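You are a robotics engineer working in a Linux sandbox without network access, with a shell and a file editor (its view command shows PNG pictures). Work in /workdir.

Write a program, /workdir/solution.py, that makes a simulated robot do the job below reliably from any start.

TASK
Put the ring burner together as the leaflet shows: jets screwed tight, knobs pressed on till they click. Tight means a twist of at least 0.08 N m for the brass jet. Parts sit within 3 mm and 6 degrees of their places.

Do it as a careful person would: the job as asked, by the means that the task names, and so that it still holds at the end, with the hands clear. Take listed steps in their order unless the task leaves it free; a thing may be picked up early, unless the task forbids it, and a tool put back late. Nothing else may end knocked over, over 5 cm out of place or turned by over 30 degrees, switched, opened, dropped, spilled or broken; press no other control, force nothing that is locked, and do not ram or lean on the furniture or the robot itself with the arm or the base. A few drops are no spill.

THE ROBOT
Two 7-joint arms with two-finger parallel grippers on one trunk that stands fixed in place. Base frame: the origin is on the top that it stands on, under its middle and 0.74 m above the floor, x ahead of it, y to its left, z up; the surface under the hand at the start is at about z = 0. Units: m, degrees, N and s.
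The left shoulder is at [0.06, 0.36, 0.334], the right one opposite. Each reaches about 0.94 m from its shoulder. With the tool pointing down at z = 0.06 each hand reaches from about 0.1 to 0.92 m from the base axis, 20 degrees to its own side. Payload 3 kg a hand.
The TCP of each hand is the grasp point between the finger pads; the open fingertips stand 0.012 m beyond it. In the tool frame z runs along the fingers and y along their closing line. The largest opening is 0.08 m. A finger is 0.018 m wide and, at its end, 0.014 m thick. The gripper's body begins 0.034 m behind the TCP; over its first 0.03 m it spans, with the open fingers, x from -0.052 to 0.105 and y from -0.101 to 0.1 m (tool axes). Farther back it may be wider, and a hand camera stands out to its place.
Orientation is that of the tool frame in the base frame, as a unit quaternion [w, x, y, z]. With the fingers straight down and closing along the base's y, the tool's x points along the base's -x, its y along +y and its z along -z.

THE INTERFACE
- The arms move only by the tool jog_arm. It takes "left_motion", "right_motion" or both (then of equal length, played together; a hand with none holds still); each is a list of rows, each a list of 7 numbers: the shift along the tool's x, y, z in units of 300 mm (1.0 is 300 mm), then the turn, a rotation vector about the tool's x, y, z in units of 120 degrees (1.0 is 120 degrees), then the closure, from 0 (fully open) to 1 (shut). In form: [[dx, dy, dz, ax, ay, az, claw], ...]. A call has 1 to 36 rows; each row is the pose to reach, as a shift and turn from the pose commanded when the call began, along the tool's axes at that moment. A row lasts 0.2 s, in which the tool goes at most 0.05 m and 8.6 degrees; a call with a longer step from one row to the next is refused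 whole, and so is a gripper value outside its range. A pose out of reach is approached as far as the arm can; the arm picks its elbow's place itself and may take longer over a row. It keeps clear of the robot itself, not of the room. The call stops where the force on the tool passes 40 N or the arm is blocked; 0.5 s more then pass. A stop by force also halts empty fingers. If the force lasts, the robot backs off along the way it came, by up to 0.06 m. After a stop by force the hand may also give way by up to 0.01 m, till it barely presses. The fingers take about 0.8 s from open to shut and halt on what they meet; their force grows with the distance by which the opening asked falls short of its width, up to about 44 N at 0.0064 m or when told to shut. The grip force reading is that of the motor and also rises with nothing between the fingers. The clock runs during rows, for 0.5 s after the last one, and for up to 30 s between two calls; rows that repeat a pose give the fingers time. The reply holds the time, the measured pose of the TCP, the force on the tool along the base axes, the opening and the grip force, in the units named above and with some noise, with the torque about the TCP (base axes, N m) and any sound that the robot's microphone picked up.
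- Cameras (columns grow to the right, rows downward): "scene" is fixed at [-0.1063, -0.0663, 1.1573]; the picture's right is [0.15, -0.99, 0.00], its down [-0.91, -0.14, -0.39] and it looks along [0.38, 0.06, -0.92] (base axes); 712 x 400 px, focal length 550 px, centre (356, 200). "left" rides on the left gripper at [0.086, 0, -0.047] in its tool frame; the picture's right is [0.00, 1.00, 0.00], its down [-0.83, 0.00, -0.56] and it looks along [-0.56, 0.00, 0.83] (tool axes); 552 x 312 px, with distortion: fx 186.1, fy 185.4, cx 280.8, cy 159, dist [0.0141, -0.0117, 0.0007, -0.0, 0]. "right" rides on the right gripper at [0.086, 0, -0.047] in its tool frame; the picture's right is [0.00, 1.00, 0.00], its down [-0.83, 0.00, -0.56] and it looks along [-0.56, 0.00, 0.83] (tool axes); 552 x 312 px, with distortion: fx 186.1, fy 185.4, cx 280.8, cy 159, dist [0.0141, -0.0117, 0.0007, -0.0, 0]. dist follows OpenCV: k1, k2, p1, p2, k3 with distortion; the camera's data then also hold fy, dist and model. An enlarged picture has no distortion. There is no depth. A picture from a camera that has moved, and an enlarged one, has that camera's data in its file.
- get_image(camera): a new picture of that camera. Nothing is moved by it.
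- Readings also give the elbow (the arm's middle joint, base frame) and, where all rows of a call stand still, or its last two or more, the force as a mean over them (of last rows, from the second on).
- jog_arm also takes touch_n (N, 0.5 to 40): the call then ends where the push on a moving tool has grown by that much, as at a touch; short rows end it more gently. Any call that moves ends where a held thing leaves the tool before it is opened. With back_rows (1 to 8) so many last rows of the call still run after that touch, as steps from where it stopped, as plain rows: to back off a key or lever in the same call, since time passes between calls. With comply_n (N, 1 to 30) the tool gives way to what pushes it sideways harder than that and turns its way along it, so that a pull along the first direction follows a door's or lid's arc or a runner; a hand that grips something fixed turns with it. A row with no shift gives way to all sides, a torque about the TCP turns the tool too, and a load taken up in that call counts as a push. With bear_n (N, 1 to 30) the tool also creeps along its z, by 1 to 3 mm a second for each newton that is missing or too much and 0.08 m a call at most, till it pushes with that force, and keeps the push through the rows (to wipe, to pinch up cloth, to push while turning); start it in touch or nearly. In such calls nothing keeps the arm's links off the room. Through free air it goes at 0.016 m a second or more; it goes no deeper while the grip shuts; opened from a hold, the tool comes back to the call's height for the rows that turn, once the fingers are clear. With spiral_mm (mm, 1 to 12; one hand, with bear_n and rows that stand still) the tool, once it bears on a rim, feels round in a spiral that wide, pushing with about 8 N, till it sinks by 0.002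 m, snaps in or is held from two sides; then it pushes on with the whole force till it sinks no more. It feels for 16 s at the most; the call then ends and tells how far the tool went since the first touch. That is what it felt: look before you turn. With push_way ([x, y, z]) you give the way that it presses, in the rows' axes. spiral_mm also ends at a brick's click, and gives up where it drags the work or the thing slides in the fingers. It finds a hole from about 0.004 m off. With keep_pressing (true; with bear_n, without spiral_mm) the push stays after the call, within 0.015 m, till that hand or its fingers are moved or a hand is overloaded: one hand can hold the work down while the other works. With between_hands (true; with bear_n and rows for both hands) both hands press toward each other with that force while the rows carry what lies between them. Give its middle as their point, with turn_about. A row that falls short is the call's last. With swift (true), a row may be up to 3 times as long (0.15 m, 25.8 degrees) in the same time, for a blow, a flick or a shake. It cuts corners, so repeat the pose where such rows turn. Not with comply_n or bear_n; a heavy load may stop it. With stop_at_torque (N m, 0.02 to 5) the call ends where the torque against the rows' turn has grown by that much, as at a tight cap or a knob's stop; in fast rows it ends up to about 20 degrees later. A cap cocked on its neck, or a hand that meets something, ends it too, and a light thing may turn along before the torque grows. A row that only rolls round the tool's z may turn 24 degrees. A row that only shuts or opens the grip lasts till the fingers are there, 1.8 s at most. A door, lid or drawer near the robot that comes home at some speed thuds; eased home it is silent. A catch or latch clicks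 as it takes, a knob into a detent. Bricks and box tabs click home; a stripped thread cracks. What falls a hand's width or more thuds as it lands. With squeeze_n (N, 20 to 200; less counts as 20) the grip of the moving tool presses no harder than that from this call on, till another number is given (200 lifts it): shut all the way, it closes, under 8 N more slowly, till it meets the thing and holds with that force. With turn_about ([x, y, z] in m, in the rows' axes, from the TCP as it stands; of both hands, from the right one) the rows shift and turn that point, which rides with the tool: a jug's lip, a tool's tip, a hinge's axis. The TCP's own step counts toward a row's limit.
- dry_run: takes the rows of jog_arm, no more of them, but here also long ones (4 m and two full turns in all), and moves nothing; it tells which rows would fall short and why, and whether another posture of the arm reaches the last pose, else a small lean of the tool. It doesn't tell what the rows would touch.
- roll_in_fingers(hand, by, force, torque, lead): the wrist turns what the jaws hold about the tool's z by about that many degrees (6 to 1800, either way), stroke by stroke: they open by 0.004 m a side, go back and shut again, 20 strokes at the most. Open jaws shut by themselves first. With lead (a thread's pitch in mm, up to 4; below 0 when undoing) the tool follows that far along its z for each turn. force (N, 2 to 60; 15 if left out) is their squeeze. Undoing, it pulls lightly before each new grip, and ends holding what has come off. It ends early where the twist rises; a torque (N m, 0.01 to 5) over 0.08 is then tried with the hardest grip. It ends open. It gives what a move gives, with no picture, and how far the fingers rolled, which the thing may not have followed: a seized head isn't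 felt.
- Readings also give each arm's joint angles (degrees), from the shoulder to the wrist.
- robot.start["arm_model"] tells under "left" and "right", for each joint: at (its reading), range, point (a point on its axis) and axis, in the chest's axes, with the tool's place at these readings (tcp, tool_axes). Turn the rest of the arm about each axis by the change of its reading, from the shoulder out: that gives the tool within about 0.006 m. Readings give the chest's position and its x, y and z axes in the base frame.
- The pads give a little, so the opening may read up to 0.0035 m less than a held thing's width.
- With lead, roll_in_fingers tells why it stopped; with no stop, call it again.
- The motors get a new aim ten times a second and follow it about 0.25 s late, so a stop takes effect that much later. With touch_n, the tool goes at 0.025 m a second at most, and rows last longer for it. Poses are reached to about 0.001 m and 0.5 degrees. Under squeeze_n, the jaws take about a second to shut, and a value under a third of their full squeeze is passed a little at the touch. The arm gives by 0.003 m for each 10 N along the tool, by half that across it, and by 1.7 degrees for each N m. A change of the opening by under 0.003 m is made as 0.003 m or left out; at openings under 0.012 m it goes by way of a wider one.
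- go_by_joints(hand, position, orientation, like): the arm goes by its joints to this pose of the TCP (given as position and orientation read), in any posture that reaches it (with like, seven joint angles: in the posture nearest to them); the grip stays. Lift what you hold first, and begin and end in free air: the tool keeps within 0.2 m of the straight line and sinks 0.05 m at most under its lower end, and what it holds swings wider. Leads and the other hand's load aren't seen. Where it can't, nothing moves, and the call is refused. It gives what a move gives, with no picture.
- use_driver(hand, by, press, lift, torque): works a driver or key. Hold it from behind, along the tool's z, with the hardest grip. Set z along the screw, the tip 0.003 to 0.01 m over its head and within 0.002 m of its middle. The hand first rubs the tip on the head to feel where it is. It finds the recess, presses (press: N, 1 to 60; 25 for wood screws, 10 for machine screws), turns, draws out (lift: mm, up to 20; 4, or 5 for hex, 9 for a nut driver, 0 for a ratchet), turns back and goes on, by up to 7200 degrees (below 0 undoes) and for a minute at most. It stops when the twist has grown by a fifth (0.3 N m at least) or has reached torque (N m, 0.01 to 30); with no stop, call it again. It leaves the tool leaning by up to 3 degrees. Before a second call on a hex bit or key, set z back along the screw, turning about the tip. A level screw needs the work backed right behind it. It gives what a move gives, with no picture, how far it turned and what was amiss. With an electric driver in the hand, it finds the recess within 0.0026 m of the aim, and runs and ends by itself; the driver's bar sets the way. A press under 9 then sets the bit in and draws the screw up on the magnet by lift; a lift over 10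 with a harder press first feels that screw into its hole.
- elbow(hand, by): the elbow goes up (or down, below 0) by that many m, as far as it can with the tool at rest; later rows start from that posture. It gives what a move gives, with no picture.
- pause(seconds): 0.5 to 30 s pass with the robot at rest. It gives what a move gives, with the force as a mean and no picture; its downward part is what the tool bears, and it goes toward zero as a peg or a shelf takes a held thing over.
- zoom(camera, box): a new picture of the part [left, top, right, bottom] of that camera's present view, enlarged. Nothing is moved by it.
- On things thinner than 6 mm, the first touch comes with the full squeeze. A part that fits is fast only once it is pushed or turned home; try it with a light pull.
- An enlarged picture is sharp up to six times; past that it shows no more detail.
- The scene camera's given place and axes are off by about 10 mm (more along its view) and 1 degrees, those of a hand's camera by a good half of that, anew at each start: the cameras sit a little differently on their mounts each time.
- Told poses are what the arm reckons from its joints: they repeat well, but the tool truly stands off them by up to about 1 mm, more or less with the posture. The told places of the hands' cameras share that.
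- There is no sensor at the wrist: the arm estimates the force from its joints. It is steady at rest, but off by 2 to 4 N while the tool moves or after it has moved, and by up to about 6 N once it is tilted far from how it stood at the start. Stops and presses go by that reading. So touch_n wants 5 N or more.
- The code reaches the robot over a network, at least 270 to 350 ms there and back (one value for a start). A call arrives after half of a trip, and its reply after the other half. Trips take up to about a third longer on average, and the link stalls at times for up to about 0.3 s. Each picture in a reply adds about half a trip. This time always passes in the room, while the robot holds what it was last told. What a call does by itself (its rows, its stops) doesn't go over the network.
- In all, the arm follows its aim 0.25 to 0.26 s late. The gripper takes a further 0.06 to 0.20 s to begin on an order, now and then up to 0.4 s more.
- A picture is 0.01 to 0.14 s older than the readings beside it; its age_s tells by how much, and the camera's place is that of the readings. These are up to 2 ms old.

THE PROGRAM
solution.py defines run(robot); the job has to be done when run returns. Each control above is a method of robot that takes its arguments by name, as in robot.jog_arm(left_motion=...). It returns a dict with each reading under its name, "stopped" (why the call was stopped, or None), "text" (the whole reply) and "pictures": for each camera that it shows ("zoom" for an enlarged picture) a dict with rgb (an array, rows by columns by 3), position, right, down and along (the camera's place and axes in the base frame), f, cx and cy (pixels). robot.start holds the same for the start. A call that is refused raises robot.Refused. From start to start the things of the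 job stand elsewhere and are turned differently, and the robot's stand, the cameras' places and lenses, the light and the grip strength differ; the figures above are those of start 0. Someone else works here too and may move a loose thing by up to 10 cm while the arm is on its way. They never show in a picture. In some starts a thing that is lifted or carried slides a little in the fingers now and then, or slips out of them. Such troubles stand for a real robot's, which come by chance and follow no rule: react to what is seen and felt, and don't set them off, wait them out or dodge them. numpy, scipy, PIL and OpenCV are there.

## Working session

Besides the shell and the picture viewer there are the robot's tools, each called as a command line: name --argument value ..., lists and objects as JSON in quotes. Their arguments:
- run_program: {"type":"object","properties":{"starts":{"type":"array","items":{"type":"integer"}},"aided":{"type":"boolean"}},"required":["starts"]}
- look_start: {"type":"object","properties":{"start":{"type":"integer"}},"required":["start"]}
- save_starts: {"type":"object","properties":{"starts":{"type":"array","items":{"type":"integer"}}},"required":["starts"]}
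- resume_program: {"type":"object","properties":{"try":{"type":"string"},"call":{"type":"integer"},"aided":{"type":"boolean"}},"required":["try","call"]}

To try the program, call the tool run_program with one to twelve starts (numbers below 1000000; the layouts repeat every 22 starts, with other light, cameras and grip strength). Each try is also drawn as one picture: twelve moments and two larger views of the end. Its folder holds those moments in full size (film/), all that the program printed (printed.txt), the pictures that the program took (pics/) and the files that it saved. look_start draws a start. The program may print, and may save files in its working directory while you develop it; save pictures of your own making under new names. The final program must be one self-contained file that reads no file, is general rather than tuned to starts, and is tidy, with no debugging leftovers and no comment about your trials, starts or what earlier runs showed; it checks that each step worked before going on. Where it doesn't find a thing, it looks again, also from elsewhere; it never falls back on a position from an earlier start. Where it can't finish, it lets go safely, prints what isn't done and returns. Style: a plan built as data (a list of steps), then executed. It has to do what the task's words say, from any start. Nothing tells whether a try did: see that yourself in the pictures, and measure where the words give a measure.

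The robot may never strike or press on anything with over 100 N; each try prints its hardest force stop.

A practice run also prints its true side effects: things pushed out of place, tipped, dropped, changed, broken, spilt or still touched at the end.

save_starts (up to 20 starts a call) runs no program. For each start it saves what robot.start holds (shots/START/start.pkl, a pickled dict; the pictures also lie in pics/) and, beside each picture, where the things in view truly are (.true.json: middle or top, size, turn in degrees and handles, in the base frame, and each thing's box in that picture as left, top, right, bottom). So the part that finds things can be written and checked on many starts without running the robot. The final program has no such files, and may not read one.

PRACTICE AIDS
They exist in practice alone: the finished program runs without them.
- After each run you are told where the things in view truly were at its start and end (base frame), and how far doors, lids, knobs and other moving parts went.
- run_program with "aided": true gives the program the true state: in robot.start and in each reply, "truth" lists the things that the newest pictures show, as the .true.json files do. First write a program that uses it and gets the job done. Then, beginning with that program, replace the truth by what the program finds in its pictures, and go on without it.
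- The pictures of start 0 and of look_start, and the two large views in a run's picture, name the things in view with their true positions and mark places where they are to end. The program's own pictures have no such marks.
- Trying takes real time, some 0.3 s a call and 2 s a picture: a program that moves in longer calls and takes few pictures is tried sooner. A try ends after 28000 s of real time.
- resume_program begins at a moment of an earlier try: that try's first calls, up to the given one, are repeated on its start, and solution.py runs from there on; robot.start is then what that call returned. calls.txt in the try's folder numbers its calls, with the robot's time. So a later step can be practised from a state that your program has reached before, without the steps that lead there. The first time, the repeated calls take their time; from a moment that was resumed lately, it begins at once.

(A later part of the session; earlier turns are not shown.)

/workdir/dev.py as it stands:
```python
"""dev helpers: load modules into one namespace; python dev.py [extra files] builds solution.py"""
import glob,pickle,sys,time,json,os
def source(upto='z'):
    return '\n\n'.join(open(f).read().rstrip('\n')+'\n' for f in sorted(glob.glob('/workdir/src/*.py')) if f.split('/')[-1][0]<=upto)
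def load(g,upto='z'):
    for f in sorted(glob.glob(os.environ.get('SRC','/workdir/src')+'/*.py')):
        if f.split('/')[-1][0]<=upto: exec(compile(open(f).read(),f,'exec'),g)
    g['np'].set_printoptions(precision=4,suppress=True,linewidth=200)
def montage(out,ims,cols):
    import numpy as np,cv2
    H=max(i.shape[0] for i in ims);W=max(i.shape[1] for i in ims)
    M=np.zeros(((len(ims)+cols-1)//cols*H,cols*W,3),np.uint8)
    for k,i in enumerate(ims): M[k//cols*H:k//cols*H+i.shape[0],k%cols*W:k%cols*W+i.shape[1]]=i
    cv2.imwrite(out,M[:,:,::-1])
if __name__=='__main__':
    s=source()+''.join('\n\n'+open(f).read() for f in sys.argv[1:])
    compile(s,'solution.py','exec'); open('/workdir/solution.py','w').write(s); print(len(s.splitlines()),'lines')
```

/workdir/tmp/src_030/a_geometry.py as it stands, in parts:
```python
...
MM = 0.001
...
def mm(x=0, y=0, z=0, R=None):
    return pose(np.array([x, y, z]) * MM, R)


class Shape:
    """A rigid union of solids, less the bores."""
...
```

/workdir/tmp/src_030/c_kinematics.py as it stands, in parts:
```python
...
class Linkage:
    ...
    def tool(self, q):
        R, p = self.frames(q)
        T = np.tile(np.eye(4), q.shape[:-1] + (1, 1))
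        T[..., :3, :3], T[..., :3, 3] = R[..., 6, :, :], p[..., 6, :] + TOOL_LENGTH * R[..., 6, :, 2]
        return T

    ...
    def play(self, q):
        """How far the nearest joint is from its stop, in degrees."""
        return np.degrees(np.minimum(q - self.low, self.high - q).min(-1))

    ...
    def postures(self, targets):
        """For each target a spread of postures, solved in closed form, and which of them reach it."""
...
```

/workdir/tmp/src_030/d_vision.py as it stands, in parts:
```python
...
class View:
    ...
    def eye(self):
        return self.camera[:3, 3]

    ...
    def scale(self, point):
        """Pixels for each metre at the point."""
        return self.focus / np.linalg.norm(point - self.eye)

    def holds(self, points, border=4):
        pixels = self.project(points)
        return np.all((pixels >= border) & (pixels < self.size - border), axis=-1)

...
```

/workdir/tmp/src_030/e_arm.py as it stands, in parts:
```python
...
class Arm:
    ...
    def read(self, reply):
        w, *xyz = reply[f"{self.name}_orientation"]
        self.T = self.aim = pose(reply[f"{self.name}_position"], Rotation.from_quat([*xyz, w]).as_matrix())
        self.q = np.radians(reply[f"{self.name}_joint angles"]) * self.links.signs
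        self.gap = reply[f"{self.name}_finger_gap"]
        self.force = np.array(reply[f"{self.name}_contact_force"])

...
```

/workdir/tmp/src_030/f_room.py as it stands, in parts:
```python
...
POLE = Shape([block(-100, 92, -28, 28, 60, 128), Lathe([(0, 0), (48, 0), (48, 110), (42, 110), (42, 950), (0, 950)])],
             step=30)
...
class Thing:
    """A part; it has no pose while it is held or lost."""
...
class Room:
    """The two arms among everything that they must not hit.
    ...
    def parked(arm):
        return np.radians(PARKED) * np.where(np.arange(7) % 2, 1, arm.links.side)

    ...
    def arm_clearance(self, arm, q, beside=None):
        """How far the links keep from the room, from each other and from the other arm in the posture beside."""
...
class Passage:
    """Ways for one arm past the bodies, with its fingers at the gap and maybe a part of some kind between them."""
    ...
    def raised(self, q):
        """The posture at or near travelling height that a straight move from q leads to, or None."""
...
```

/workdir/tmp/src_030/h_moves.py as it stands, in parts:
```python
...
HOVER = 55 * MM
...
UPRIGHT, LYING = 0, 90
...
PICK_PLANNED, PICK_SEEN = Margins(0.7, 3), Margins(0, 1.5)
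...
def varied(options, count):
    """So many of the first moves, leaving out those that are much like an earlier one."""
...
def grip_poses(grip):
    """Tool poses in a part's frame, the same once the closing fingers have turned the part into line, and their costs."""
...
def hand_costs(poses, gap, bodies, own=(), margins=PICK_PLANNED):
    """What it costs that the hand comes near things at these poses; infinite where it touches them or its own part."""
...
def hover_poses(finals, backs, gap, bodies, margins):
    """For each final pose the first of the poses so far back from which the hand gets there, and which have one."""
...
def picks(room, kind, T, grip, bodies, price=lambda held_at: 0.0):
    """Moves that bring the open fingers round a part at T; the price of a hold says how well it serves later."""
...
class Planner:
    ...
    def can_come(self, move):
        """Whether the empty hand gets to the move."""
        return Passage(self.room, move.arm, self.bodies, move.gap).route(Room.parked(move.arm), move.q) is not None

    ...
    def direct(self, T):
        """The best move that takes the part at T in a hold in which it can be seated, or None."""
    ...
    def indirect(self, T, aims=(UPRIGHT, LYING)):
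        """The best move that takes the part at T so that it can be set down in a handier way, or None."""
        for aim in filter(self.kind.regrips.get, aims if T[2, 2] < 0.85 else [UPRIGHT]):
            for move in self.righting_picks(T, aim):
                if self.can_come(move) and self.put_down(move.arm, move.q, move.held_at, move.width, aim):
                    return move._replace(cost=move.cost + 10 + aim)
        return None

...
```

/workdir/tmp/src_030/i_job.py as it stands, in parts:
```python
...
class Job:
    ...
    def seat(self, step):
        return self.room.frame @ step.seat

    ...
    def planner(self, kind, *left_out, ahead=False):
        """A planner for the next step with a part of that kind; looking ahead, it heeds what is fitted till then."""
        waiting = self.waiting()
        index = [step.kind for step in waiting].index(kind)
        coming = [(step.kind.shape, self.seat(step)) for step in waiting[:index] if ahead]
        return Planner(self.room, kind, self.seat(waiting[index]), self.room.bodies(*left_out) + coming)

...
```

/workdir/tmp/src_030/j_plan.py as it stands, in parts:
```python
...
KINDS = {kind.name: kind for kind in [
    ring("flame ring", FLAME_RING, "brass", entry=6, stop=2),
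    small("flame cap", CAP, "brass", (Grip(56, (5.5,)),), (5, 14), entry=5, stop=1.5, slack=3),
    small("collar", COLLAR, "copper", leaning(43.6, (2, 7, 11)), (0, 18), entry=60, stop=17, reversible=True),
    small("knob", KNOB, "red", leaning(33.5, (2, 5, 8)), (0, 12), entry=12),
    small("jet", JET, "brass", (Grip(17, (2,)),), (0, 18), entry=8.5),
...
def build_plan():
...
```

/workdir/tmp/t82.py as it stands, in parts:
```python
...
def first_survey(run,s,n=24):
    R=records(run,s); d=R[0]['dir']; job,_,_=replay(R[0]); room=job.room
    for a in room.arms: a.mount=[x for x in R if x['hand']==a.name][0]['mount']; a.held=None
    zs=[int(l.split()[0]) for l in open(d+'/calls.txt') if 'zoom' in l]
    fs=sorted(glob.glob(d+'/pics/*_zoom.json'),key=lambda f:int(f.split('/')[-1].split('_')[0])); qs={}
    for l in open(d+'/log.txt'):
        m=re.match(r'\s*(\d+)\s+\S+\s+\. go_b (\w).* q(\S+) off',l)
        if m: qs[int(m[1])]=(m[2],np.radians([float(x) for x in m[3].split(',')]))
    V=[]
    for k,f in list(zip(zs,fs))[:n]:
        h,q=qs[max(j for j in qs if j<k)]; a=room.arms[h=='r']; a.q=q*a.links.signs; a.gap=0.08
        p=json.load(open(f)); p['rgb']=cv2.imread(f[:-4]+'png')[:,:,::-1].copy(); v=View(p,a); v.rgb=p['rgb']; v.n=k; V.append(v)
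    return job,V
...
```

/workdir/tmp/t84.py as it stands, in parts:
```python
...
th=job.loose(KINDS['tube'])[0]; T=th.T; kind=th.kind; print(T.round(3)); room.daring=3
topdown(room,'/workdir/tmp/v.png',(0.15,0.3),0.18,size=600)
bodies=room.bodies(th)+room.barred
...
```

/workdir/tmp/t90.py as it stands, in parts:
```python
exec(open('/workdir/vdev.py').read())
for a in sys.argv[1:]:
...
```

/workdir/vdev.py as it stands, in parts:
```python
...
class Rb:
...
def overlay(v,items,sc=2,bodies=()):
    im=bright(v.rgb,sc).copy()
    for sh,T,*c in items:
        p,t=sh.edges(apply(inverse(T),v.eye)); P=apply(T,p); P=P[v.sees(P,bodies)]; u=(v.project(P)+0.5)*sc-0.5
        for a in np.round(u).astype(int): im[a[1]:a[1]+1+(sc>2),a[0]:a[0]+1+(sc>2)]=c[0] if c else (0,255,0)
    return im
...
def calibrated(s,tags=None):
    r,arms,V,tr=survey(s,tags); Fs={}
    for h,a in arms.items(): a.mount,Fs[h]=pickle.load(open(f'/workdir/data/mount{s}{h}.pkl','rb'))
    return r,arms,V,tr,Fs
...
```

```bash
cd /workdir && cat > tmp/zs.py <<'E'
import sys,glob,cv2,numpy as np,json
sys.path.insert(0,'/workdir'); import dev
d=f'/workdir/runs/{sys.argv[1]}_start{sys.argv[2]}'; ns=[int(x) for x in sys.argv[3].split(',')]
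zs=[int(l.split()[0]) for l in open(d+'/calls.txt') if 'zoom' in l]
fs=sorted(glob.glob(d+'/pics/*_zoom.json'),key=lambda f:int(f.split('/')[-1].split('_')[0])); ims=[]
for n in ns:
    f=fs[zs.index(n)]; p=json.load(open(f)); im=cv2.imread(f[:-4]+'png')[:,:,::-1]
    im=(255*np.clip(im/np.percentile(im,99.5),0,1)**0.75).astype(np.uint8).copy(); s=440/im.shape[1]; im=cv2.resize(im,None,fx=s,fy=s)
    cv2.putText(im,f"{n} {np.round(np.array(p['position'])*1000).astype(int).tolist()}",(4,14),0,0.5,(255,255,0)); ims.append(im)
dev.montage('/workdir/tmp/v.png',ims,3)
E
python tmp/zs.py 030 200 345,355,363,372,373,374,383,384,385
```

```text
(no output)
```

View /workdir/tmp/v.png

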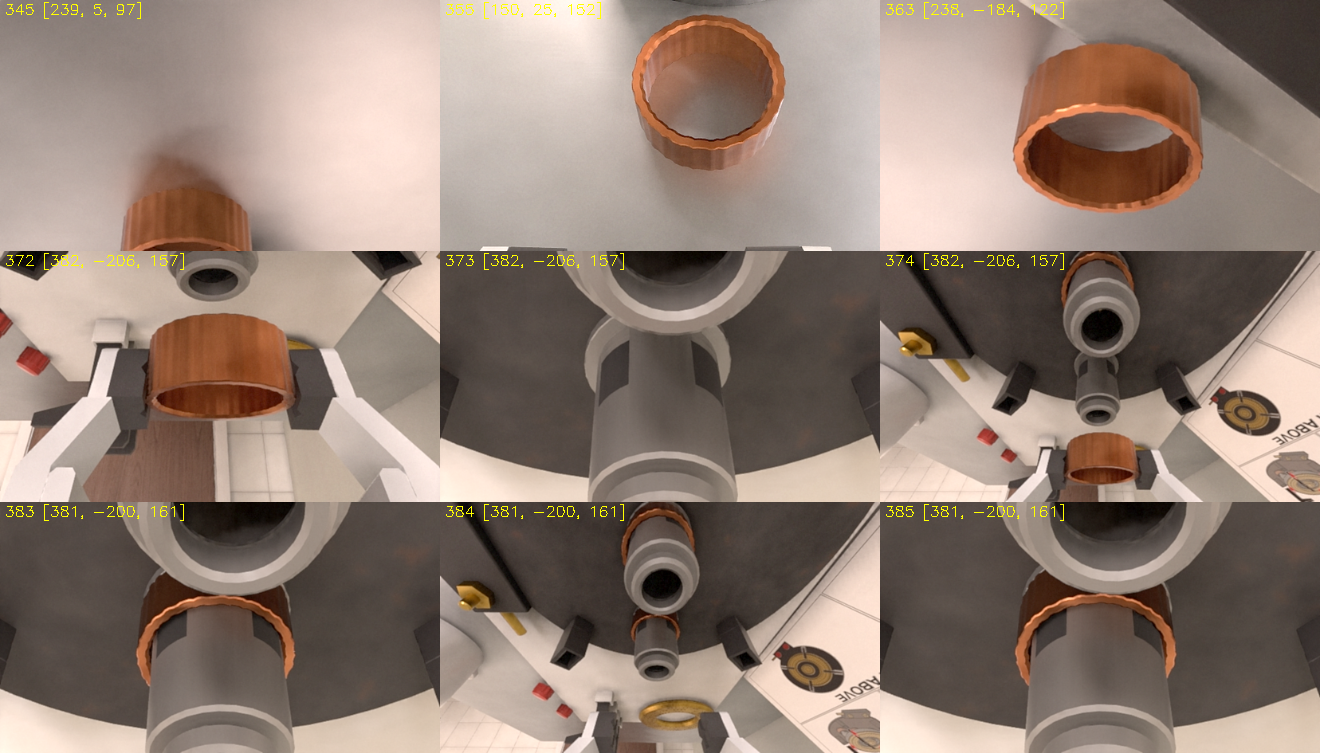

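```bash
cd /workdir && d=runs/030_start200; awk '{print}' $d/calls.txt | sed -n '296,346p' | awk '{printf "%s:%s:%s ", $1,$2,substr($4,1,4)}'; echo; python tmp/zs.py 030 200 $(awk '$4=="zoom" && $1>=305 && $1<=345 {printf "%s%s", s, $1; s=","}' $d/calls.txt); sed -n 75,270p src/f_room.py
```

```text
296:862.6:go_b 297:863.9:jog_ 298:866.3:go_b 299:869.9:go_b 300:873.3:jog_ 301:873.6:zoom 302:876.7:jog_ 303:877.0:dry_ 304:880.0:jog_ 305:881.9:jog_ 306:884.0:jog_ 307:886.3:jog_ 308:889.5:go_b 309:893.0:jog_ 310:893.4:zoom 311:895.5:zoom 312:896.1:zoom 313:897.5:jog_ 314:897.9:dry_ 315:899.8:jog_ 316:902.2:jog_ 317:904.4:jog_ 318:906.1:jog_ 319:907.8:jog_ 320:910.0:jog_ 321:910.4:zoom 322:910.9:zoom 323:911.7:zoom 324:919.2:jog_ 325:920.7:jog_ 326:924.2:go_b 327:926.9:jog_ 328:927.3:zoom 329:930.3:zoom 330:932.4:jog_ 331:932.7:dry_ 332:936.0:jog_ 333:938.1:jog_ 334:939.8:jog_ 335:942.4:jog_ 336:950.0:jog_ 337:953.0:go_b 338:956.1:go_b 339:958.1:jog_ 340:963.7:go_b 341:966.0:go_b 342:968.5:go_b 343:971.0:go_b 344:973.6:jog_ 345:974.0:zoom 346:982.9:jog_ 

    def allows(self, poses):
        """Whether the robot lets a hand go to each of these poses; what juts out from the palm needs more room."""
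        palm = PALM.skin(10 * MM)
        return clearance(apply(poses, palm), self.barred, np.where(np.abs(palm[:, 0]) > 40 * MM, 7, 3) * MM) > 0

    def bodies(self, *left_out):
        if self.frame is None:
            return self.fixtures + [(UNSEEN, np.eye(4))]
        return (self.fixtures + [(LEAFLET, self.board), (BOARD, self.board)] + [(FRAME, self.frame)][FRAME in left_out:]
                + [(HOLDER, T) for T in self.holders]
                + [(thing.kind.shape, thing.T) for thing in self.things if thing.T is not None and thing not in left_out])

    @staticmethod
    def parked(arm):
        return np.radians(PARKED) * np.where(np.arange(7) % 2, 1, arm.links.side)

    def is_parked(self, arm):
        return close(arm.T, arm.links.tool(self.parked(arm)), 30, 15)

    def arm_clearance(self, arm, q, beside=None):
        """How far the links keep from the room, from each other and from the other arm in the posture beside."""
        balls = arm.links.balls(q)
        moving = BALL_LINK >= 1
        links = moving & ~HAND_BALLS
        other = self.other(arm)
        if beside is None:
            beside = other.q if self.is_parked(other) else self.parked(other)
        across = np.linalg.norm(balls[:, moving, None] - other.links.balls(beside), axis=-1)
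        across -= BALL_RADIUS[moving, None] + BALL_RADIUS + BALL_MARGIN
        return np.min([arm.links.own_clearance(balls), across.min((1, 2)),
                       clearance(balls[:, links], self.bodies() + [(TRUNK, np.eye(4))], BALL_RADIUS[links]),
                       (balls[:, links, 2] - BALL_RADIUS[links]).min(1) - 20 * MM], axis=0)

    def postures(self, arm, targets):
        """The easiest posture for each target and its cost, which is infinite where there is none."""
        q, reached = arm.links.postures(targets)
        play, stretch = arm.links.play(q), np.maximum(1.5 - q[..., 3], 0)
        twist = np.abs(q[..., [2, 4]]).sum(2) + 0.2 * np.abs(q[..., 6] - (arm.links.low[6] + arm.links.high[6]) / 2)
        ease = np.where(reached & (play > 4) & (stretch < 0.7),
                        twist + 8 * stretch + 3 * np.maximum(1 - play / 20, 0), np.inf)
        ranks, costs = ease.argsort(1).argsort(1), np.full(ease.shape, np.inf)
        for first, last in (0, 1), (1, 5), (5, 24):
            tried = (ranks >= first) & (ranks < last) & (ease < costs.min(1, keepdims=True))
            if tried.any():
                room = self.arm_clearance(arm, q[tried])
                costs[tried] = np.where(room > 8 * MM, ease[tried] + 3 * (1 - room / FAR), np.inf)
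        return q[np.arange(len(q)), costs.argmin(1)], costs.min(1)

    def follow(self, arm, q, targets):
        """The postures near q that reach the targets, and which of them do so with room to spare."""
        q, reached = arm.links.follow(q, targets)
        return q, reached & (arm.links.play(q) > 4) & (self.arm_clearance(arm, q) > 8 * MM)

    def passage(self, arm):
        load = (arm.held.kind, arm.held_at) if arm.held else ()
        return Passage(self, arm, self.bodies() + self.barred, arm.gap, *load, beside=self.other(arm).q)

    def rise(self, arm):
        """Takes the hand up to travelling height, by feel where no way is known to be clear."""
        q = self.passage(arm).raised(arm.q)
        if q is None:
            arm.creep(shifted(arm.T, 60 * MM * Z))
        elif q is not arm.q:
            with suppress(Shortfall):
                arm.glide(arm.links.tool(q))

    def cross(self, arm, q):
        """Takes the raised arm over everything and down into the posture q."""
        passage = self.passage(arm)
        stops = passage.route(arm.q, q)
        if stops is None:
            legs = passage.route(arm.q, self.parked(arm)), passage.route(self.parked(arm), q)
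            if None in legs:
                raise Setback(f"the {arm.name} arm finds no clear way")
            stops = legs[0] + legs[1]
        for stop in stops:
            arm.swing(stop)
        if stops[-1] is not q:
            arm.close_in(arm.links.tool(q), 20 * MM)

    def travel(self, arm, q, gap=None):
        """Takes the arm to the posture q, with the other one out of the way; empty fingers go to the gap."""
        other = self.other(arm)
        if not self.is_parked(other):
            self.rise(other)
            self.cross(other, self.parked(other))
        regrip = gap is not None and abs(gap - arm.gap) > 2 * MM
        if np.abs(q - arm.q).max() < 0.35 and not regrip:
            if self.passage(arm).straight(arm.q, arm.links.tool(q)) is not None:
                return arm.close_in(arm.links.tool(q), 15 * MM)
        self.rise(arm)
        if regrip:
            arm.set_gap(gap)
        self.cross(arm, q)

    def station(self, arm, eye, points):
        """Brings the hand camera to the eye point, turned so that it sees the points past the fingers."""
        turns = [pointing_down(yaw, tilt) for yaw in range(0, 360, 15) for tilt in (-35, -25, -15, 0, 15, 30)]
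        poses = np.array([pose(eye - R @ CAMERA[:3, 3], R) for R in turns])
        spread = np.array([np.abs((arm.pixels(points, T) - (280, 120)) / (260, 120)).max() for T in poses])
        poses, spread = poses[np.argsort(spread)[:48]], np.sort(spread)[:48]
        q, costs = self.postures(arm, poses)
        costs += 6 * spread
        costs[clearance(apply(poses, self.passage(arm).points), self.bodies()) < 20 * MM] = np.inf
        if not np.isfinite(costs.min()):
            raise Setback(f"the {arm.name} camera can't get there")
        self.travel(arm, q[costs.argmin()], FULL_GAP)


class Passage:
    """Ways for one arm past the bodies, with its fingers at the gap and maybe a part of some kind between them."""

    def __init__(self, room, arm, bodies, gap, kind=None, held_at=None, beside=None):
        self.room, self.arm, self.links, self.bodies, self.beside = room, arm, arm.links, bodies, beside
        load = [apply(held_at, kind.shape.skin()[::2])] if kind else []
        self.points = np.vstack([PALM.skin(10 * MM), finger_points(gap)[::2], *load])
        self.sway = kind.sway if kind else ANY_SWAY

    def leeway(self, q, thin=1):
        """For each posture how far the links and the hand keep from things, and the hand from the table."""
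        hand = apply(self.links.tool(q), self.points[::thin])
        return np.c_[self.room.arm_clearance(self.arm, q, self.beside), clearance(hand, self.bodies),
                     hand[..., 2].min(1) - TRAVEL_HEIGHT + 45 * MM]

    def tilts(self, q):
        return np.degrees(np.arccos(np.clip(-self.links.tool(q)[:, 2, 2], -1, 1)))

    def straight(self, q, goal):
        """The posture in which a straight move from q to the goal ends, or None where that way isn't clear."""
        postures = self.links.trace(q, between(self.links.tool(q), goal, 15 * MM))
        if postures is None or self.links.play(postures).min() < min(2, self.links.play(q) - 2):
            return None
        leeway = self.leeway(postures)[:, :2]
        return postures[-1] if np.all(leeway > np.minimum(leeway[0], 8 * MM) - 3 * MM) else None

    def raised(self, q):
        """The posture at or near travelling height that a straight move from q leads to, or None."""
        T = self.links.tool(q)
        outward = unit((T[:3, 3] - self.links.shoulder) * (1, 1, 0))
        for less, lean in itertools.product((0, 40 * MM), (0, 0.3, -0.3, 0.7)):
            rise = TRAVEL_HEIGHT - less - apply(T, self.points)[:, 2].min()
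            end = q if rise < 5 * MM else self.straight(q, shifted(T, rise * (Z + lean * outward)))
            if end is not None:
                return end
        return None

    def route(self, start, end):
        """Postures to swing through from the posture start to over the posture end, or None."""
        end = self.raised(end)
        if start is None or end is None:
            return None
        ends = np.array([start, end])
        spare, steepest = self.leeway(ends, 3), self.tilts(ends).max() + self.sway

        def free(q):
            needed = (spare - 3 * MM + 15 * MM * np.abs(q[:, None] - ends).max(2, keepdims=True)).min(1)
            return ((self.leeway(q, 3) > np.minimum(needed, 20 * MM)).all(1) & (self.tilts(q) < steepest)
                    & (self.links.play(q) > 1))

        def linked(a, b):
            return bool(free(np.linspace(a, b, int(np.degrees(np.abs(b - a).max()) / 4) + 3)[1:-1]).all())

        return [end] if linked(start, end) else detour(start, end, free, linked, len(self.room.shunned))


def detour(start, end, free, linked, seed):
    """A short chain of linked postures from start (left out) to end, sought among free ones drawn by chance."""
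    chance, count = np.random.default_rng(seed), 500
    stops = start + (end - start) * (chance.uniform(-0.1, 1.1, (count, 1)) + chance.normal(0, 0.2, (count, 7))).clip(0, 1)
    stops[:, 1:6] += chance.uniform(-0.2, 1.2, (count, 1)).clip(0, 1) * (EASY - stops)[:, 1:6]
    stops += chance.normal(0, 0.2, (count, len(LEVEL_MOVES))) @ LEVEL_MOVES
    stops = np.vstack([start, end, stops[free(stops)][:150]])
    lengths = 0.5 + cdist(stops, stops)
    lengths[0, 1] = lengths[1, 0] = np.inf
    tried = set()
    while len(tried) < 400:
        before = dijkstra(lengths, indices=0, return_predecessors=True)[1]
        chain = [1]
        while chain[0] > 0:
            chain.insert(0, before[chain[0]])
        if chain[0] < 0:
            return None
        for a, b in sorted(zip(chain, chain[1:]), key=min):
            if (a, b) not in tried and not linked(stops[a], stops[b]):
                lengths[a, b] = lengths[b, a] = np.inf
                lengths[max(a, b)] *= 1.05
            tried.add((a, b))
            if np.isinf(lengths[a, b]):
                break
        else:
            return list(stops[chain[1:-1]]) + [end]
    return None
```

View /workdir/tmp/v.png

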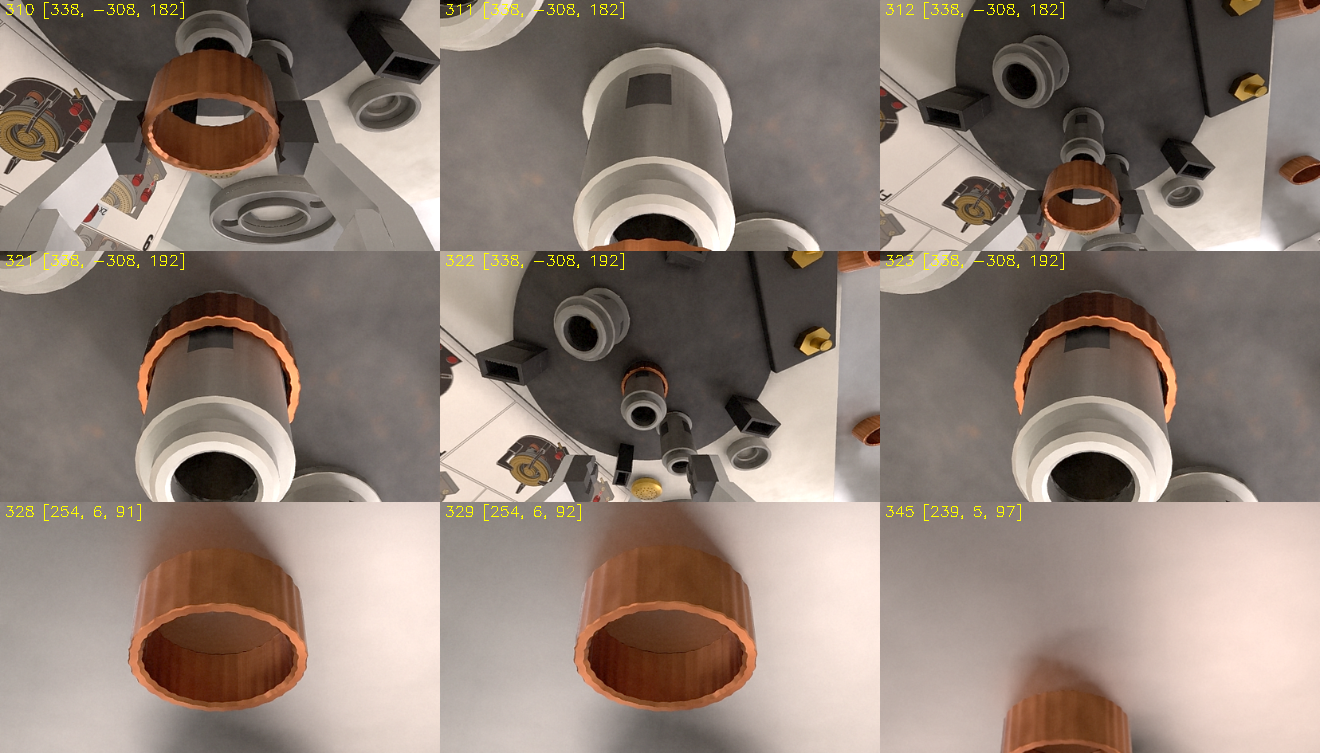

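```bash
cd /workdir && cat src/h_moves.py
```

```text
# ---------------------------------------------------------------- choosing grips and ways

HOVER = 55 * MM
# Places on the table, in the board's axes.
TABLE = np.stack(np.meshgrid(np.arange(-0.34, 0.33, CELL), np.arange(-0.7, 0.71, CELL), 0), -1).reshape(-1, 3)
UPRIGHT, LYING = 0, 90
# The room in mm that the fingers and the rest of the hand need. Less is asked of a move the further it has come.
Margins = namedtuple("Margins", "fingers palm")
PICK_PLANNED, PICK_SEEN = Margins(0.7, 3), Margins(0, 1.5)
SEAT_PLANNED, SEAT_HELD, SEAT_SEEN = Margins(-1.2, 4.5), Margins(-1.8, 2.5), Margins(-2.5, 1.5)
# What a move costs more each time that it went wrong or that the arm fell short in it, and when it is given up.
WENT_WRONG, FELL_SHORT, GIVEN_UP = 6, 25, 45
# The tool comes to the hover pose in the posture q and goes on to the final pose with its fingers at the gap.
# The part, so wide between the pads, has the pose held_at in the tool's frame.
Move = namedtuple("Move", "cost arm q hover final gap width held_at")


def eased(margins, by):
    return Margins(margins.fingers - by / 2, margins.palm - by)


def nudged(move, final):
    """The move with a slightly different final pose, or None where that is far from its own."""
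    if close(final, move.final, 8, 6):
        return move._replace(final=final, hover=shifted(final, move.hover[:3, 3] - move.final[:3, 3]))
    return None


def varied(options, count):
    """So many of the first moves, leaving out those that are much like an earlier one."""
    given = []
    for move in options:
        if not any(move.arm is other.arm and np.abs(move.q - other.q).max() < 0.6 for other in given):
            given.append(move)
            yield move
            if len(given) == count:
                return


def grip_poses(grip):
    """Tool poses in a part's frame, the same once the closing fingers have turned the part into line, and their costs."""
    found = []
    for tip, lean, degrees, aside, skew in itertools.product(*grip[1:6]):
        height = tip + 6 * abs(np.cos(np.radians(lean))) + 9 * abs(np.sin(np.radians(lean)))
        lined_up = 90 * round(skew / 90)
        T = mm(R=turn(Z, degrees)) @ mm(*aside, height, turn(Y, 180 + lean)) @ mm(z=-6)
        found.append((T @ mm(R=turn(Z, skew)), T @ mm(R=turn(Z, lined_up)),
                      abs(lean) / 15 + 1.5 * grip.tips.index(tip) + abs(skew - lined_up) / 5))
    return map(np.array, zip(*found))


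def hand_costs(poses, gap, bodies, own=(), margins=PICK_PLANNED):
    """What it costs that the hand comes near things at these poses; infinite where it touches them or its own part."""
    fingers, costs = finger_points(gap), np.zeros(len(poses))
    tips = fingers[:, 2] > 7 * MM
    for points, needed, ample in [(fingers[tips], margins.fingers, 0.7), (PALM.skin(10 * MM), margins.palm, 15),
                                  (fingers[~tips], margins.fingers, 5)]:
        for chunk in np.array_split(np.flatnonzero(np.isfinite(costs)), len(poses) // 200 + 1):
            if len(chunk):
                placed = apply(poses[chunk], points)
                room = np.minimum(clearance(placed, bodies), placed[..., 2].min(1)) / MM
                free = np.minimum(room, clearance(placed, own) / MM) > needed
                costs[chunk] += np.where(free, 3 * np.maximum(1 - room / ample, 0), np.inf)
    return costs


def hover_poses(finals, backs, gap, bodies, margins):
    """For each final pose the first of the poses so far back from which the hand gets there, and which have one."""
    palm, fingers = PALM.skin(10 * MM), finger_points(gap)
    needed = np.repeat((margins.palm, margins.fingers), (len(palm), len(fingers))) * MM - 0.5 * MM
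    hovers, found = finals.copy(), np.zeros(len(finals), bool)
    for back in backs:
        free = ~found
        for share in 1, 0.33, 0.67, 0.5, 0.83, 0.17:
            hands = apply(shifted(finals, share * back)[free], np.vstack([palm, fingers]))
            free[free] = clearance(hands, bodies, needed) > 0
        hovers[free], found = shifted(finals, back)[free], found | free
    return hovers, found


def moves(room, arms, finals, ways_in, costs, gap, width, holds):
    """Moves to the cheaper final poses from the hover poses that ways_in gives for them, the best first."""
    order = np.argsort(costs)[:min(720, np.isfinite(costs).sum())]
    holds, found = np.broadcast_to(holds, finals.shape), {arm: [] for arm in arms}
    for first in range(0, len(order), 72):
        wanting = [arm for arm in arms if len(found[arm]) < 6]
        if not wanting:
            break
        hovers, free = ways_in(finals[order[first:first + 72]])
        hovers, chosen = hovers[free], order[first:first + 72][free]
        for arm in wanting if free.any() else ():
            q, strains = room.postures(arm, finals[chosen])
            q, good = room.follow(arm, q, hovers)
            places = hovers[:, :3, 3]
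            rises, outward = np.maximum(TRAVEL_HEIGHT - places[:, 2:], 0), unit((places - arm.links.shoulder) * (1, 1, 0))
            good &= np.isfinite(strains) & np.any(
                [room.follow(arm, q, shifted(hovers, rises * (Z + lean * outward)))[1] for lean in (0, 0.7)], axis=0)
            for index, hover, posture, strain in zip(chosen[good], hovers[good], q[good], strains[good]):
                way, blame = np.abs(posture - arm.q).max(), room.blame(arm, finals[index])
                cost = costs[index] + strain + min(2.0, 3 * way) + 0.15 * way + blame
                if blame < GIVEN_UP:
                    found[arm].append(Move(cost, arm, posture, hover, finals[index], gap, width, holds[index]))
    return sorted(itertools.chain(*found.values()), key=lambda move: move.cost)


def from_above(height, gap, bodies, margins):
    return lambda finals: hover_poses(finals, [height * MM * Z], gap, bodies, margins)


def slightness(kind, holds):
    """What it costs that the pads reach only a little over the line along which a round part is widest."""
    if not kind.spine:
        return 0.0
    x, _, z = np.moveaxis(apply(holds, np.outer(kind.spine, Z) * MM), -1, 0) / MM
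    depth = np.minimum(9 - np.abs(x), 12 - z).max(1)
    return np.where(depth > 2.5, 1.5 * np.maximum(5 - depth, 0), np.inf)


def picks(room, kind, T, grip, bodies, price=lambda held_at: 0.0):
    """Moves that bring the open fingers round a part at T; the price of a hold says how well it serves later."""
    poses, lined_up, costs = grip_poses(grip)
    margins = eased(PICK_PLANNED, room.daring)
    centred = T @ poses
    possible = (centred[:, 2, 2] < -0.3) & (np.abs(centred[:, 2, 1]) < (0.45 if abs(T[2, 2]) > 0.7 else 0.15))
    possible &= angle(T[:3, 2], Z) <= grip.steepest
    costs = costs[possible] + 4 * np.abs(centred[possible, 2, 1])
    lifts = np.array([0, 1.5, 3, 4.5][:2 if T[2, 2] > 0.99 else 4])
    centred, lined_up = (np.vstack([shifted(T @ column[possible], lift * MM * Z) for lift in lifts])
                         for column in (poses, lined_up))
    holds = np.linalg.inv(lined_up) @ T
    costs = (costs + lifts[:, None]).ravel() + slightness(kind, holds)
    costs[np.isfinite(costs)] += [price(held_at) for held_at in holds[np.isfinite(costs)]]
    centred, holds, costs = (column[np.isfinite(costs)] for column in (centred, holds, costs))
    for rank, (margin, sweep) in enumerate(grip.openings if len(costs) else ()):
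        finals, gap = centred @ mm(y=sweep), (grip.width + 2 * (margin + abs(sweep))) * MM
        total = costs + 2 * rank + hand_costs(finals, gap, bodies, [(kind.shape, T)], margins)
        live = np.isfinite(total)
        total[live] += np.where(room.allows(finals[live]), 0, np.inf)
        if sweep and (live := np.isfinite(total)).any():
            climb = headroom(kind.shape, finals[live] @ holds[live], bodies) - headroom(kind.shape, T, bodies)
            total[live] += np.where(np.abs(climb) > MM, np.inf,
                                    hand_costs(finals[live], grip.width * MM, bodies, margins=margins))

        def ways_in(finals):
            backs = deque([-finals[:, :3, 2], Z, unit(Z * 2 + finals[:, :3, 2] * (1, 1, 0))])
            backs.rotate(-len(room.shunned))
            return hover_poses(finals, [HOVER * back for back in backs], gap, bodies + [(kind.shape, T)], margins)

        yield from moves(room, room.arms, finals, ways_in, total, gap, grip.width * MM, holds)


def seating_costs(kind, finals, gap, bodies, margins):
    return hand_costs(shifted(finals, kind.stop * MM * Z), gap, bodies, margins=margins)


def seatings(room, arm, kind, held_at, width, seat, bodies, margins=SEAT_PLANNED):
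    """Moves that put a held part on its seat."""
    if angle(held_at[:3, 2], -Z) > max(abs(lean) for grip in kind.grips for lean in grip.leans) + 5:
        return []
    finals = np.array([seat @ mm(R=turn(Z, degrees)) @ inverse(held_at) for degrees in kind.turns])
    gap = width + kind.slack * MM
    return moves(room, [arm], finals, from_above(kind.entry + 22, gap, bodies, margins),
                 seating_costs(kind, finals, gap, bodies, margins), gap, width, held_at)


def righting(kind, held_at, aim):
    """The tool's tilt that sets a held part down nearest to the aimed tilt, and how far it stays off it."""
    hand = np.vstack([finger_corners(0), PALM.creases[0]])
    tilts = np.arange(-70, 71)
    ups = np.c_[np.sin(np.radians(tilts)), np.zeros(len(tilts)), -np.cos(np.radians(tilts))]
    needed = np.where(hand[:, 2] > 0, 0.8 * MM, 6 * MM)
    drops = (ups @ apply(held_at, kind.shape.creases[0][::5]).T).min(1) - (ups @ hand.T - needed).min(1)
    misses = np.abs(np.degrees(np.arccos(np.clip(ups @ held_at[:3, 2], -1, 1))) - aim)
    misses = np.where(drops > 0, 200 + 10 * drops / MM, misses)
    best = np.argmin(misses + np.abs(tilts) / 10)
    return tilts[best], misses[best]


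def free_spots(room, shape, near, bodies):
    """Level places on the board or the table with room around them, spread out, the nearest first."""
    places = apply(room.board, TABLE[np.abs(TABLE[:, 1]) < 0.61])[:, :2]
    spots = floors(places[(places[:, 0] > 0.17) & (places[:, 0] < 0.51) & (np.abs(places[:, 1]) < 0.66)], bodies)
    spots = spots[spots[:, 2] < BOARD_TOP + 2 * MM]
    ring = circle(shape.radius + 10 * MM, 0, 10 * MM)[0]
    under = clearance((spots[:, None] + ring - 2 * MM * Z)[..., None, :], [(BOARD, room.board)]) < 0
    level = under.all(1) | (spots[:, 2] < 2 * MM) & ~under.any(1)
    around = np.vstack([circle(radius * shape.radius, z * MM, 10 * MM)[0] for z in (15, 60) for radius in (0.1, 0.5, 1)])
    others = [body for body in bodies if body[0] is not BOARD]
    chosen = []
    for spot in sorted(spots[level & (clearance(spots[:, None] + around, others) > 22 * MM)],
                       key=lambda spot: np.linalg.norm(spot - near)):
        if len(chosen) < 14 and all(np.linalg.norm(spot - other) > 35 * MM + 5 * MM * len(chosen) for other in chosen):
            chosen.append(spot)
    return chosen


def set_downs(room, arm, kind, held_at, width, tilt, spot, bodies):
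    """Moves that put a held part down on the spot, with the tool at that tilt."""
    finals = np.array([resting(kind.shape, pointing_down(yaw, tilt) @ held_at[:3, :3], spot) @ inverse(held_at)
                       for yaw in range(0, 360, 20)])
    gap = width + 12 * MM
    finals = shifted(finals, max(spot[2] + MM - apply(finals[0], finger_points(gap))[:, 2].min(), 0) * Z)
    return moves(room, [arm], finals, from_above(30, gap, bodies, PICK_PLANNED), hand_costs(finals, gap, bodies),
                 gap, width, held_at)


def come_to_rest(kind, T, aim):
    """The pose that a part takes when it is let go at T, close to the aimed tilt."""
    R = swing(T[:3, 2], Z if aim == UPRIGHT else T[:3, 2] * (1, 1, 0)) @ T[:3, :3]
    ground = np.r_[apply(T, kind.shape.middle)[:2], apply(T, kind.shape.creases[0])[:, 2].min()]
    return turned_right(kind, resting(kind.shape, R, ground), [], [])


class Planner:
    """Chooses how a part gets to its seat: straight from where it lies, or by way of setting it down anew."""

    def __init__(self, room, kind, seat, bodies):
        self.room, self.kind, self.seat, self.bodies = room, kind, seat, bodies + room.barred
        self.seating_costs, self.onward_costs = {}, {}

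    def can_come(self, move):
        """Whether the empty hand gets to the move."""
        return Passage(self.room, move.arm, self.bodies, move.gap).route(Room.parked(move.arm), move.q) is not None

    def can_carry(self, q, move):
        """Whether the loaded hand gets from the posture q to the move."""
        passage = Passage(self.room, move.arm, self.bodies, move.width, self.kind, move.held_at)
        return passage.route(passage.raised(q), move.q) is not None

    def seating(self, arm, q, held_at, width, margins=SEAT_PLANNED):
        """The best move that takes the held part from the posture q to its seat, or None."""
        options = seatings(self.room, arm, self.kind, held_at, width, self.seat, self.bodies, margins)
        return next((move for move in options[:2] + options[2::3][:3] if self.can_carry(q, move)), None)

    def seating_cost(self, move):
        axes = move.held_at[:3, 2:].round(3).ravel(), move.held_at[:3, 0].round(1) * (self.kind.turns != ALL_ROUND)
        key = (move.arm, *np.concatenate(axes))
        if key not in self.seating_costs:
            options = seatings(self.room, move.arm, self.kind, move.held_at, move.width, self.seat, self.bodies)
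            self.seating_costs[key] = options[0].cost if options else np.inf
        return self.seating_costs[key]

    def direct(self, T):
        """The best move that takes the part at T in a hold in which it can be seated, or None."""
        best = None
        for rank, grip in enumerate(self.kind.grips):
            bound = best.cost - 1 if best else np.inf
            if bound < 6 + 3 * rank:
                break
            options = [move._replace(cost=move.cost + 2 * rank + self.seating_cost(move) / 2)
                       for move in itertools.islice(picks(self.room, self.kind, T, grip, self.bodies), 40)]
            options = sorted((move for move in options if move.cost < bound), key=lambda move: move.cost)
            best = next((move for move in varied(options, 4)
                         if self.can_come(move) and self.seating(move.arm, move.q, move.held_at, move.width)), best)
        return best

    def righting_picks(self, T, aim):
        """Moves that take the part at T in a hold in which it can be set down at the aimed tilt."""

        def price(held_at):
            miss = righting(self.kind, held_at, aim)[1] / self.kind.regrips[aim].play
            return 5 * miss if miss < 0.85 else np.inf

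        for grip in self.kind.regrips[aim].grips:
            yield from varied(picks(self.room, self.kind, T, grip, self.bodies, price), 4)

    @cached_property
    def spots(self):
        return free_spots(self.room, self.kind.shape, self.seat[:3, 3], self.bodies)

    def onward_cost(self, move, aim):
        """What it costs to take the part on from where the move sets it down at the aimed tilt."""
        T = come_to_rest(self.kind, move.final @ move.held_at, aim)
        key = tuple(T[:3, 2:].round(2).ravel())
        if key not in self.onward_costs:
            onward = self.direct(T) if aim == UPRIGHT else self.indirect(T, [UPRIGHT])
            self.onward_costs[key] = onward.cost if onward else np.inf
        return self.onward_costs[key]

    def put_down(self, arm, q, held_at, width, aim, anyhow=False, content=np.inf):
        """The best move from the posture q that sets the part down at the aimed tilt in a handy place, or anyhow.

        The search ends at the first place from which taking the part on costs less than content."""
        tilt, miss = righting(self.kind, held_at, aim)
        if miss >= self.kind.regrips[aim].play and not anyhow:
            return None
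        options = [move._replace(cost=move.cost + 0.2 * rank + 2 * choice) for rank, spot in enumerate(self.spots)
                   for choice, move in enumerate(varied(
                       set_downs(self.room, arm, self.kind, held_at, width, tilt, spot, self.bodies), 2))]
        options.sort(key=lambda move: move.cost)
        priced = ((0 if anyhow else self.onward_cost(move, aim), move) for move in options)
        found = []
        for onward, move in itertools.islice((pair for pair in priced if np.isfinite(pair[0])), 6):
            if self.can_carry(q, move):
                found.append(move._replace(cost=move.cost + onward))
                if onward < content:
                    break
        return min(found, key=lambda move: move.cost, default=None)

    def parking(self, arm, anyhow):
        """The best move that sets the arm's part down, upright if its hold allows that, and the aimed tilt."""
        aims = [aim for aim, regrip in self.kind.regrips.items()
                if righting(self.kind, arm.held_at, aim)[1] < regrip.play]
        for aim, forced in [(aim, False) for aim in aims[:1]] + anyhow * [(min(aims, default=UPRIGHT), True)]:
            if move := self.put_down(arm, arm.q, arm.held_at, arm.held_width, aim, forced, 16 if aim == UPRIGHT else 28):
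                return move, aim
        return None, None

    def indirect(self, T, aims=(UPRIGHT, LYING)):
        """The best move that takes the part at T so that it can be set down in a handier way, or None."""
        for aim in filter(self.kind.regrips.get, aims if T[2, 2] < 0.85 else [UPRIGHT]):
            for move in self.righting_picks(T, aim):
                if self.can_come(move) and self.put_down(move.arm, move.q, move.held_at, move.width, aim):
                    return move._replace(cost=move.cost + 10 + aim)
        return None

    def can_take(self, T):
        return bool(self.direct(T) or self.indirect(T))
```

```bash
cd /workdir && python - <<'E'
import glob,json,cv2,numpy as np,dev
d='runs/030_start200'; P=np.array([0.06,0.01,0.05]); out=[]
for f in sorted(glob.glob(d+'/pics/*_zoom.json'),key=lambda f:int(f.split('/')[-1].split('_')[0])):
    p=json.load(open(f)); R=np.array([p['right'],p['down'],p['along']]); c=R@(P-p['position'])
    if c[2]<=0: continue
    u=p['f']*c[:2]/c[2]+(p['cx'],p['cy'])
    if 60<u[0]<490 and 40<u[1]<270: out.append((f,u,p['position'],p['f']/c[2]))
seen=[];ims=[]
for f,u,pos,s in out[::-1]:
    if any(np.linalg.norm(np.subtract(pos,q))<0.03 for q in seen): continue
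    seen.append(pos); im=cv2.imread(f[:-4]+'png')[:,:,::-1]; im=(255*np.clip(im/np.percentile(im,99.5),0,1)**0.55).astype(np.uint8).copy()
    cv2.putText(im,str(np.round(np.array(pos)*1000).astype(int).tolist()),(4,14),0,0.5,(255,255,0)); ims.append(im)
print(len(ims)); dev.montage('tmp/v.png',ims[:6],2)
E
```

```text
1
```

View /workdir/tmp/v.png

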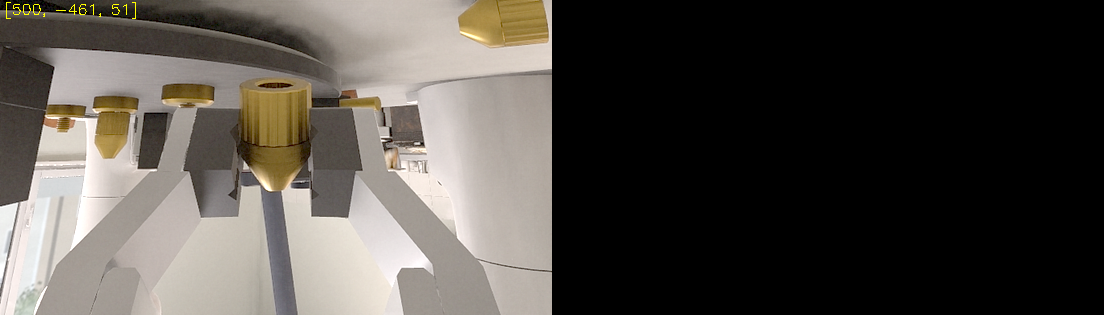

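```bash
cd /workdir && export OMP_NUM_THREADS=1 OPENBLAS_NUM_THREADS=1 && cat > tmp/t91.py <<'E'
exec(open('/workdir/vdev.py').read())
def blank(layout,upto='left collar'):
    rb=Rb(); rb.start=pickle.load(open(f'/workdir/data/survey{layout}.pkl','rb'))['start']; job=Job(rb,build_plan()); room=job.room
    room.frame=room.board=pickle.load(open(f'/workdir/data/mount{layout}left.pkl','rb'))[1]
    for a in room.arms: a.q=Room.parked(a); a.T=a.aim=a.links.tool(a.q)
    for st in job.plan.values():
        if st.name==upto: break
        th=Thing(st.kind,job.seat(st),True); room.things.append(th); job.done[st.name]=th
    return job
if __name__=='__main__':
    job=blank(2); room=job.room; kind=KINDS['collar']; th=Thing(kind,mm(85,16,0)); room.things.append(th)
    P=job.planner(kind,th)
    for daring in 0,3:
        room.daring=daring
        for gi,grip in enumerate(kind.grips+kind.regrips[UPRIGHT].grips):
            t=time.time(); M=list(picks(room,kind,th.T,grip,P.bodies)); 
            print(daring,gi,len(M),[(m.arm.name[0],round(m.cost),m.final[:3,2].round(2).tolist(),P.can_come(m),Passage(room,m.arm,P.bodies,m.width,kind,m.held_at).raised(m.q) is not None) for m in varied(M,4)],f'{time.time()-t:.1f}')
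        print(P.direct(th.T),P.indirect(th.T))
E
python tmp/t91.py
```

```text
0 0 0 [] 0.0
0 1 0 [] 0.1
0 2 0 [] 0.1
0 3 0 [] 1.3
0 4 0 [] 6.0
0 5 0 [] 1.8
None None
3 0 0 [] 0.0
3 1 0 [] 0.1
3 2 0 [] 0.1
3 3 0 [] 1.2
3 4 0 [] 6.5
3 5 0 [] 1.8
None None
```

```bash
cd /workdir && export OMP_NUM_THREADS=1 OPENBLAS_NUM_THREADS=1 && cat > tmp/t92.py <<'E'
exec(open('/workdir/tmp/t91.py').read().split("if __name__")[0])
job=blank(2); room=job.room; kind=KINDS['collar']; th=Thing(kind,mm(85,16,0)); room.things.append(th); P=job.planner(kind,th); T=th.T
grip=kind.regrips[UPRIGHT].grips[0]; poses,lined,costs=grip_poses(grip); F=T@poses; F=F[F[:,2,2]<-0.1]; gap=(43.6+5)*MM
c=hand_costs(F,gap,P.bodies,[(kind.shape,T)]); F=F[np.isfinite(c)]; print(len(F))
hov,free=hover_poses(F,[HOVER*b for b in [-F[:,:3,2],Z]],gap,P.bodies+[(kind.shape,T)],PICK_PLANNED)
for arm in room.arms:
    q,s=room.postures(arm,F); qq,reached=arm.links.postures(F); play=arm.links.play(qq)
    for i in range(len(F)):
        ok=reached[i]&(play[i]>4)
        if ok.any(): print(arm.name,F[i,:3,2].round(2),F[i,:3,0].round(2),round(F[i,2,3]*1000),free[i],s[i].round(1),ok.sum(),(room.arm_clearance(arm,qq[i][ok]).max()*1000).round())
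print([ (F[i,:3,2].round(2).tolist()) for i in range(len(F))][:60])
E
python tmp/t92.py | cut -c1-1500 | head -70
python - <<'E'
exec(open('/workdir/vdev.py').read())
ims=[]
for s in (0,2,5,9):
    r,arms,V,tr,Fs=calibrated(s)
    P=np.array([0.06,0,0.08]); VV=sorted([v for v in V if v.holds(P[None]).all()],key=lambda v:-v.scale(P))
    for v in VV[:1]+VV[-1:]: ims.append(overlay(v,[(Shape(POLE.solids,step=2),np.eye(4))],1))
print(len(ims)); dev.montage('tmp/v.png',ims[:8],2)
E
```

```text
0
[]
8
```

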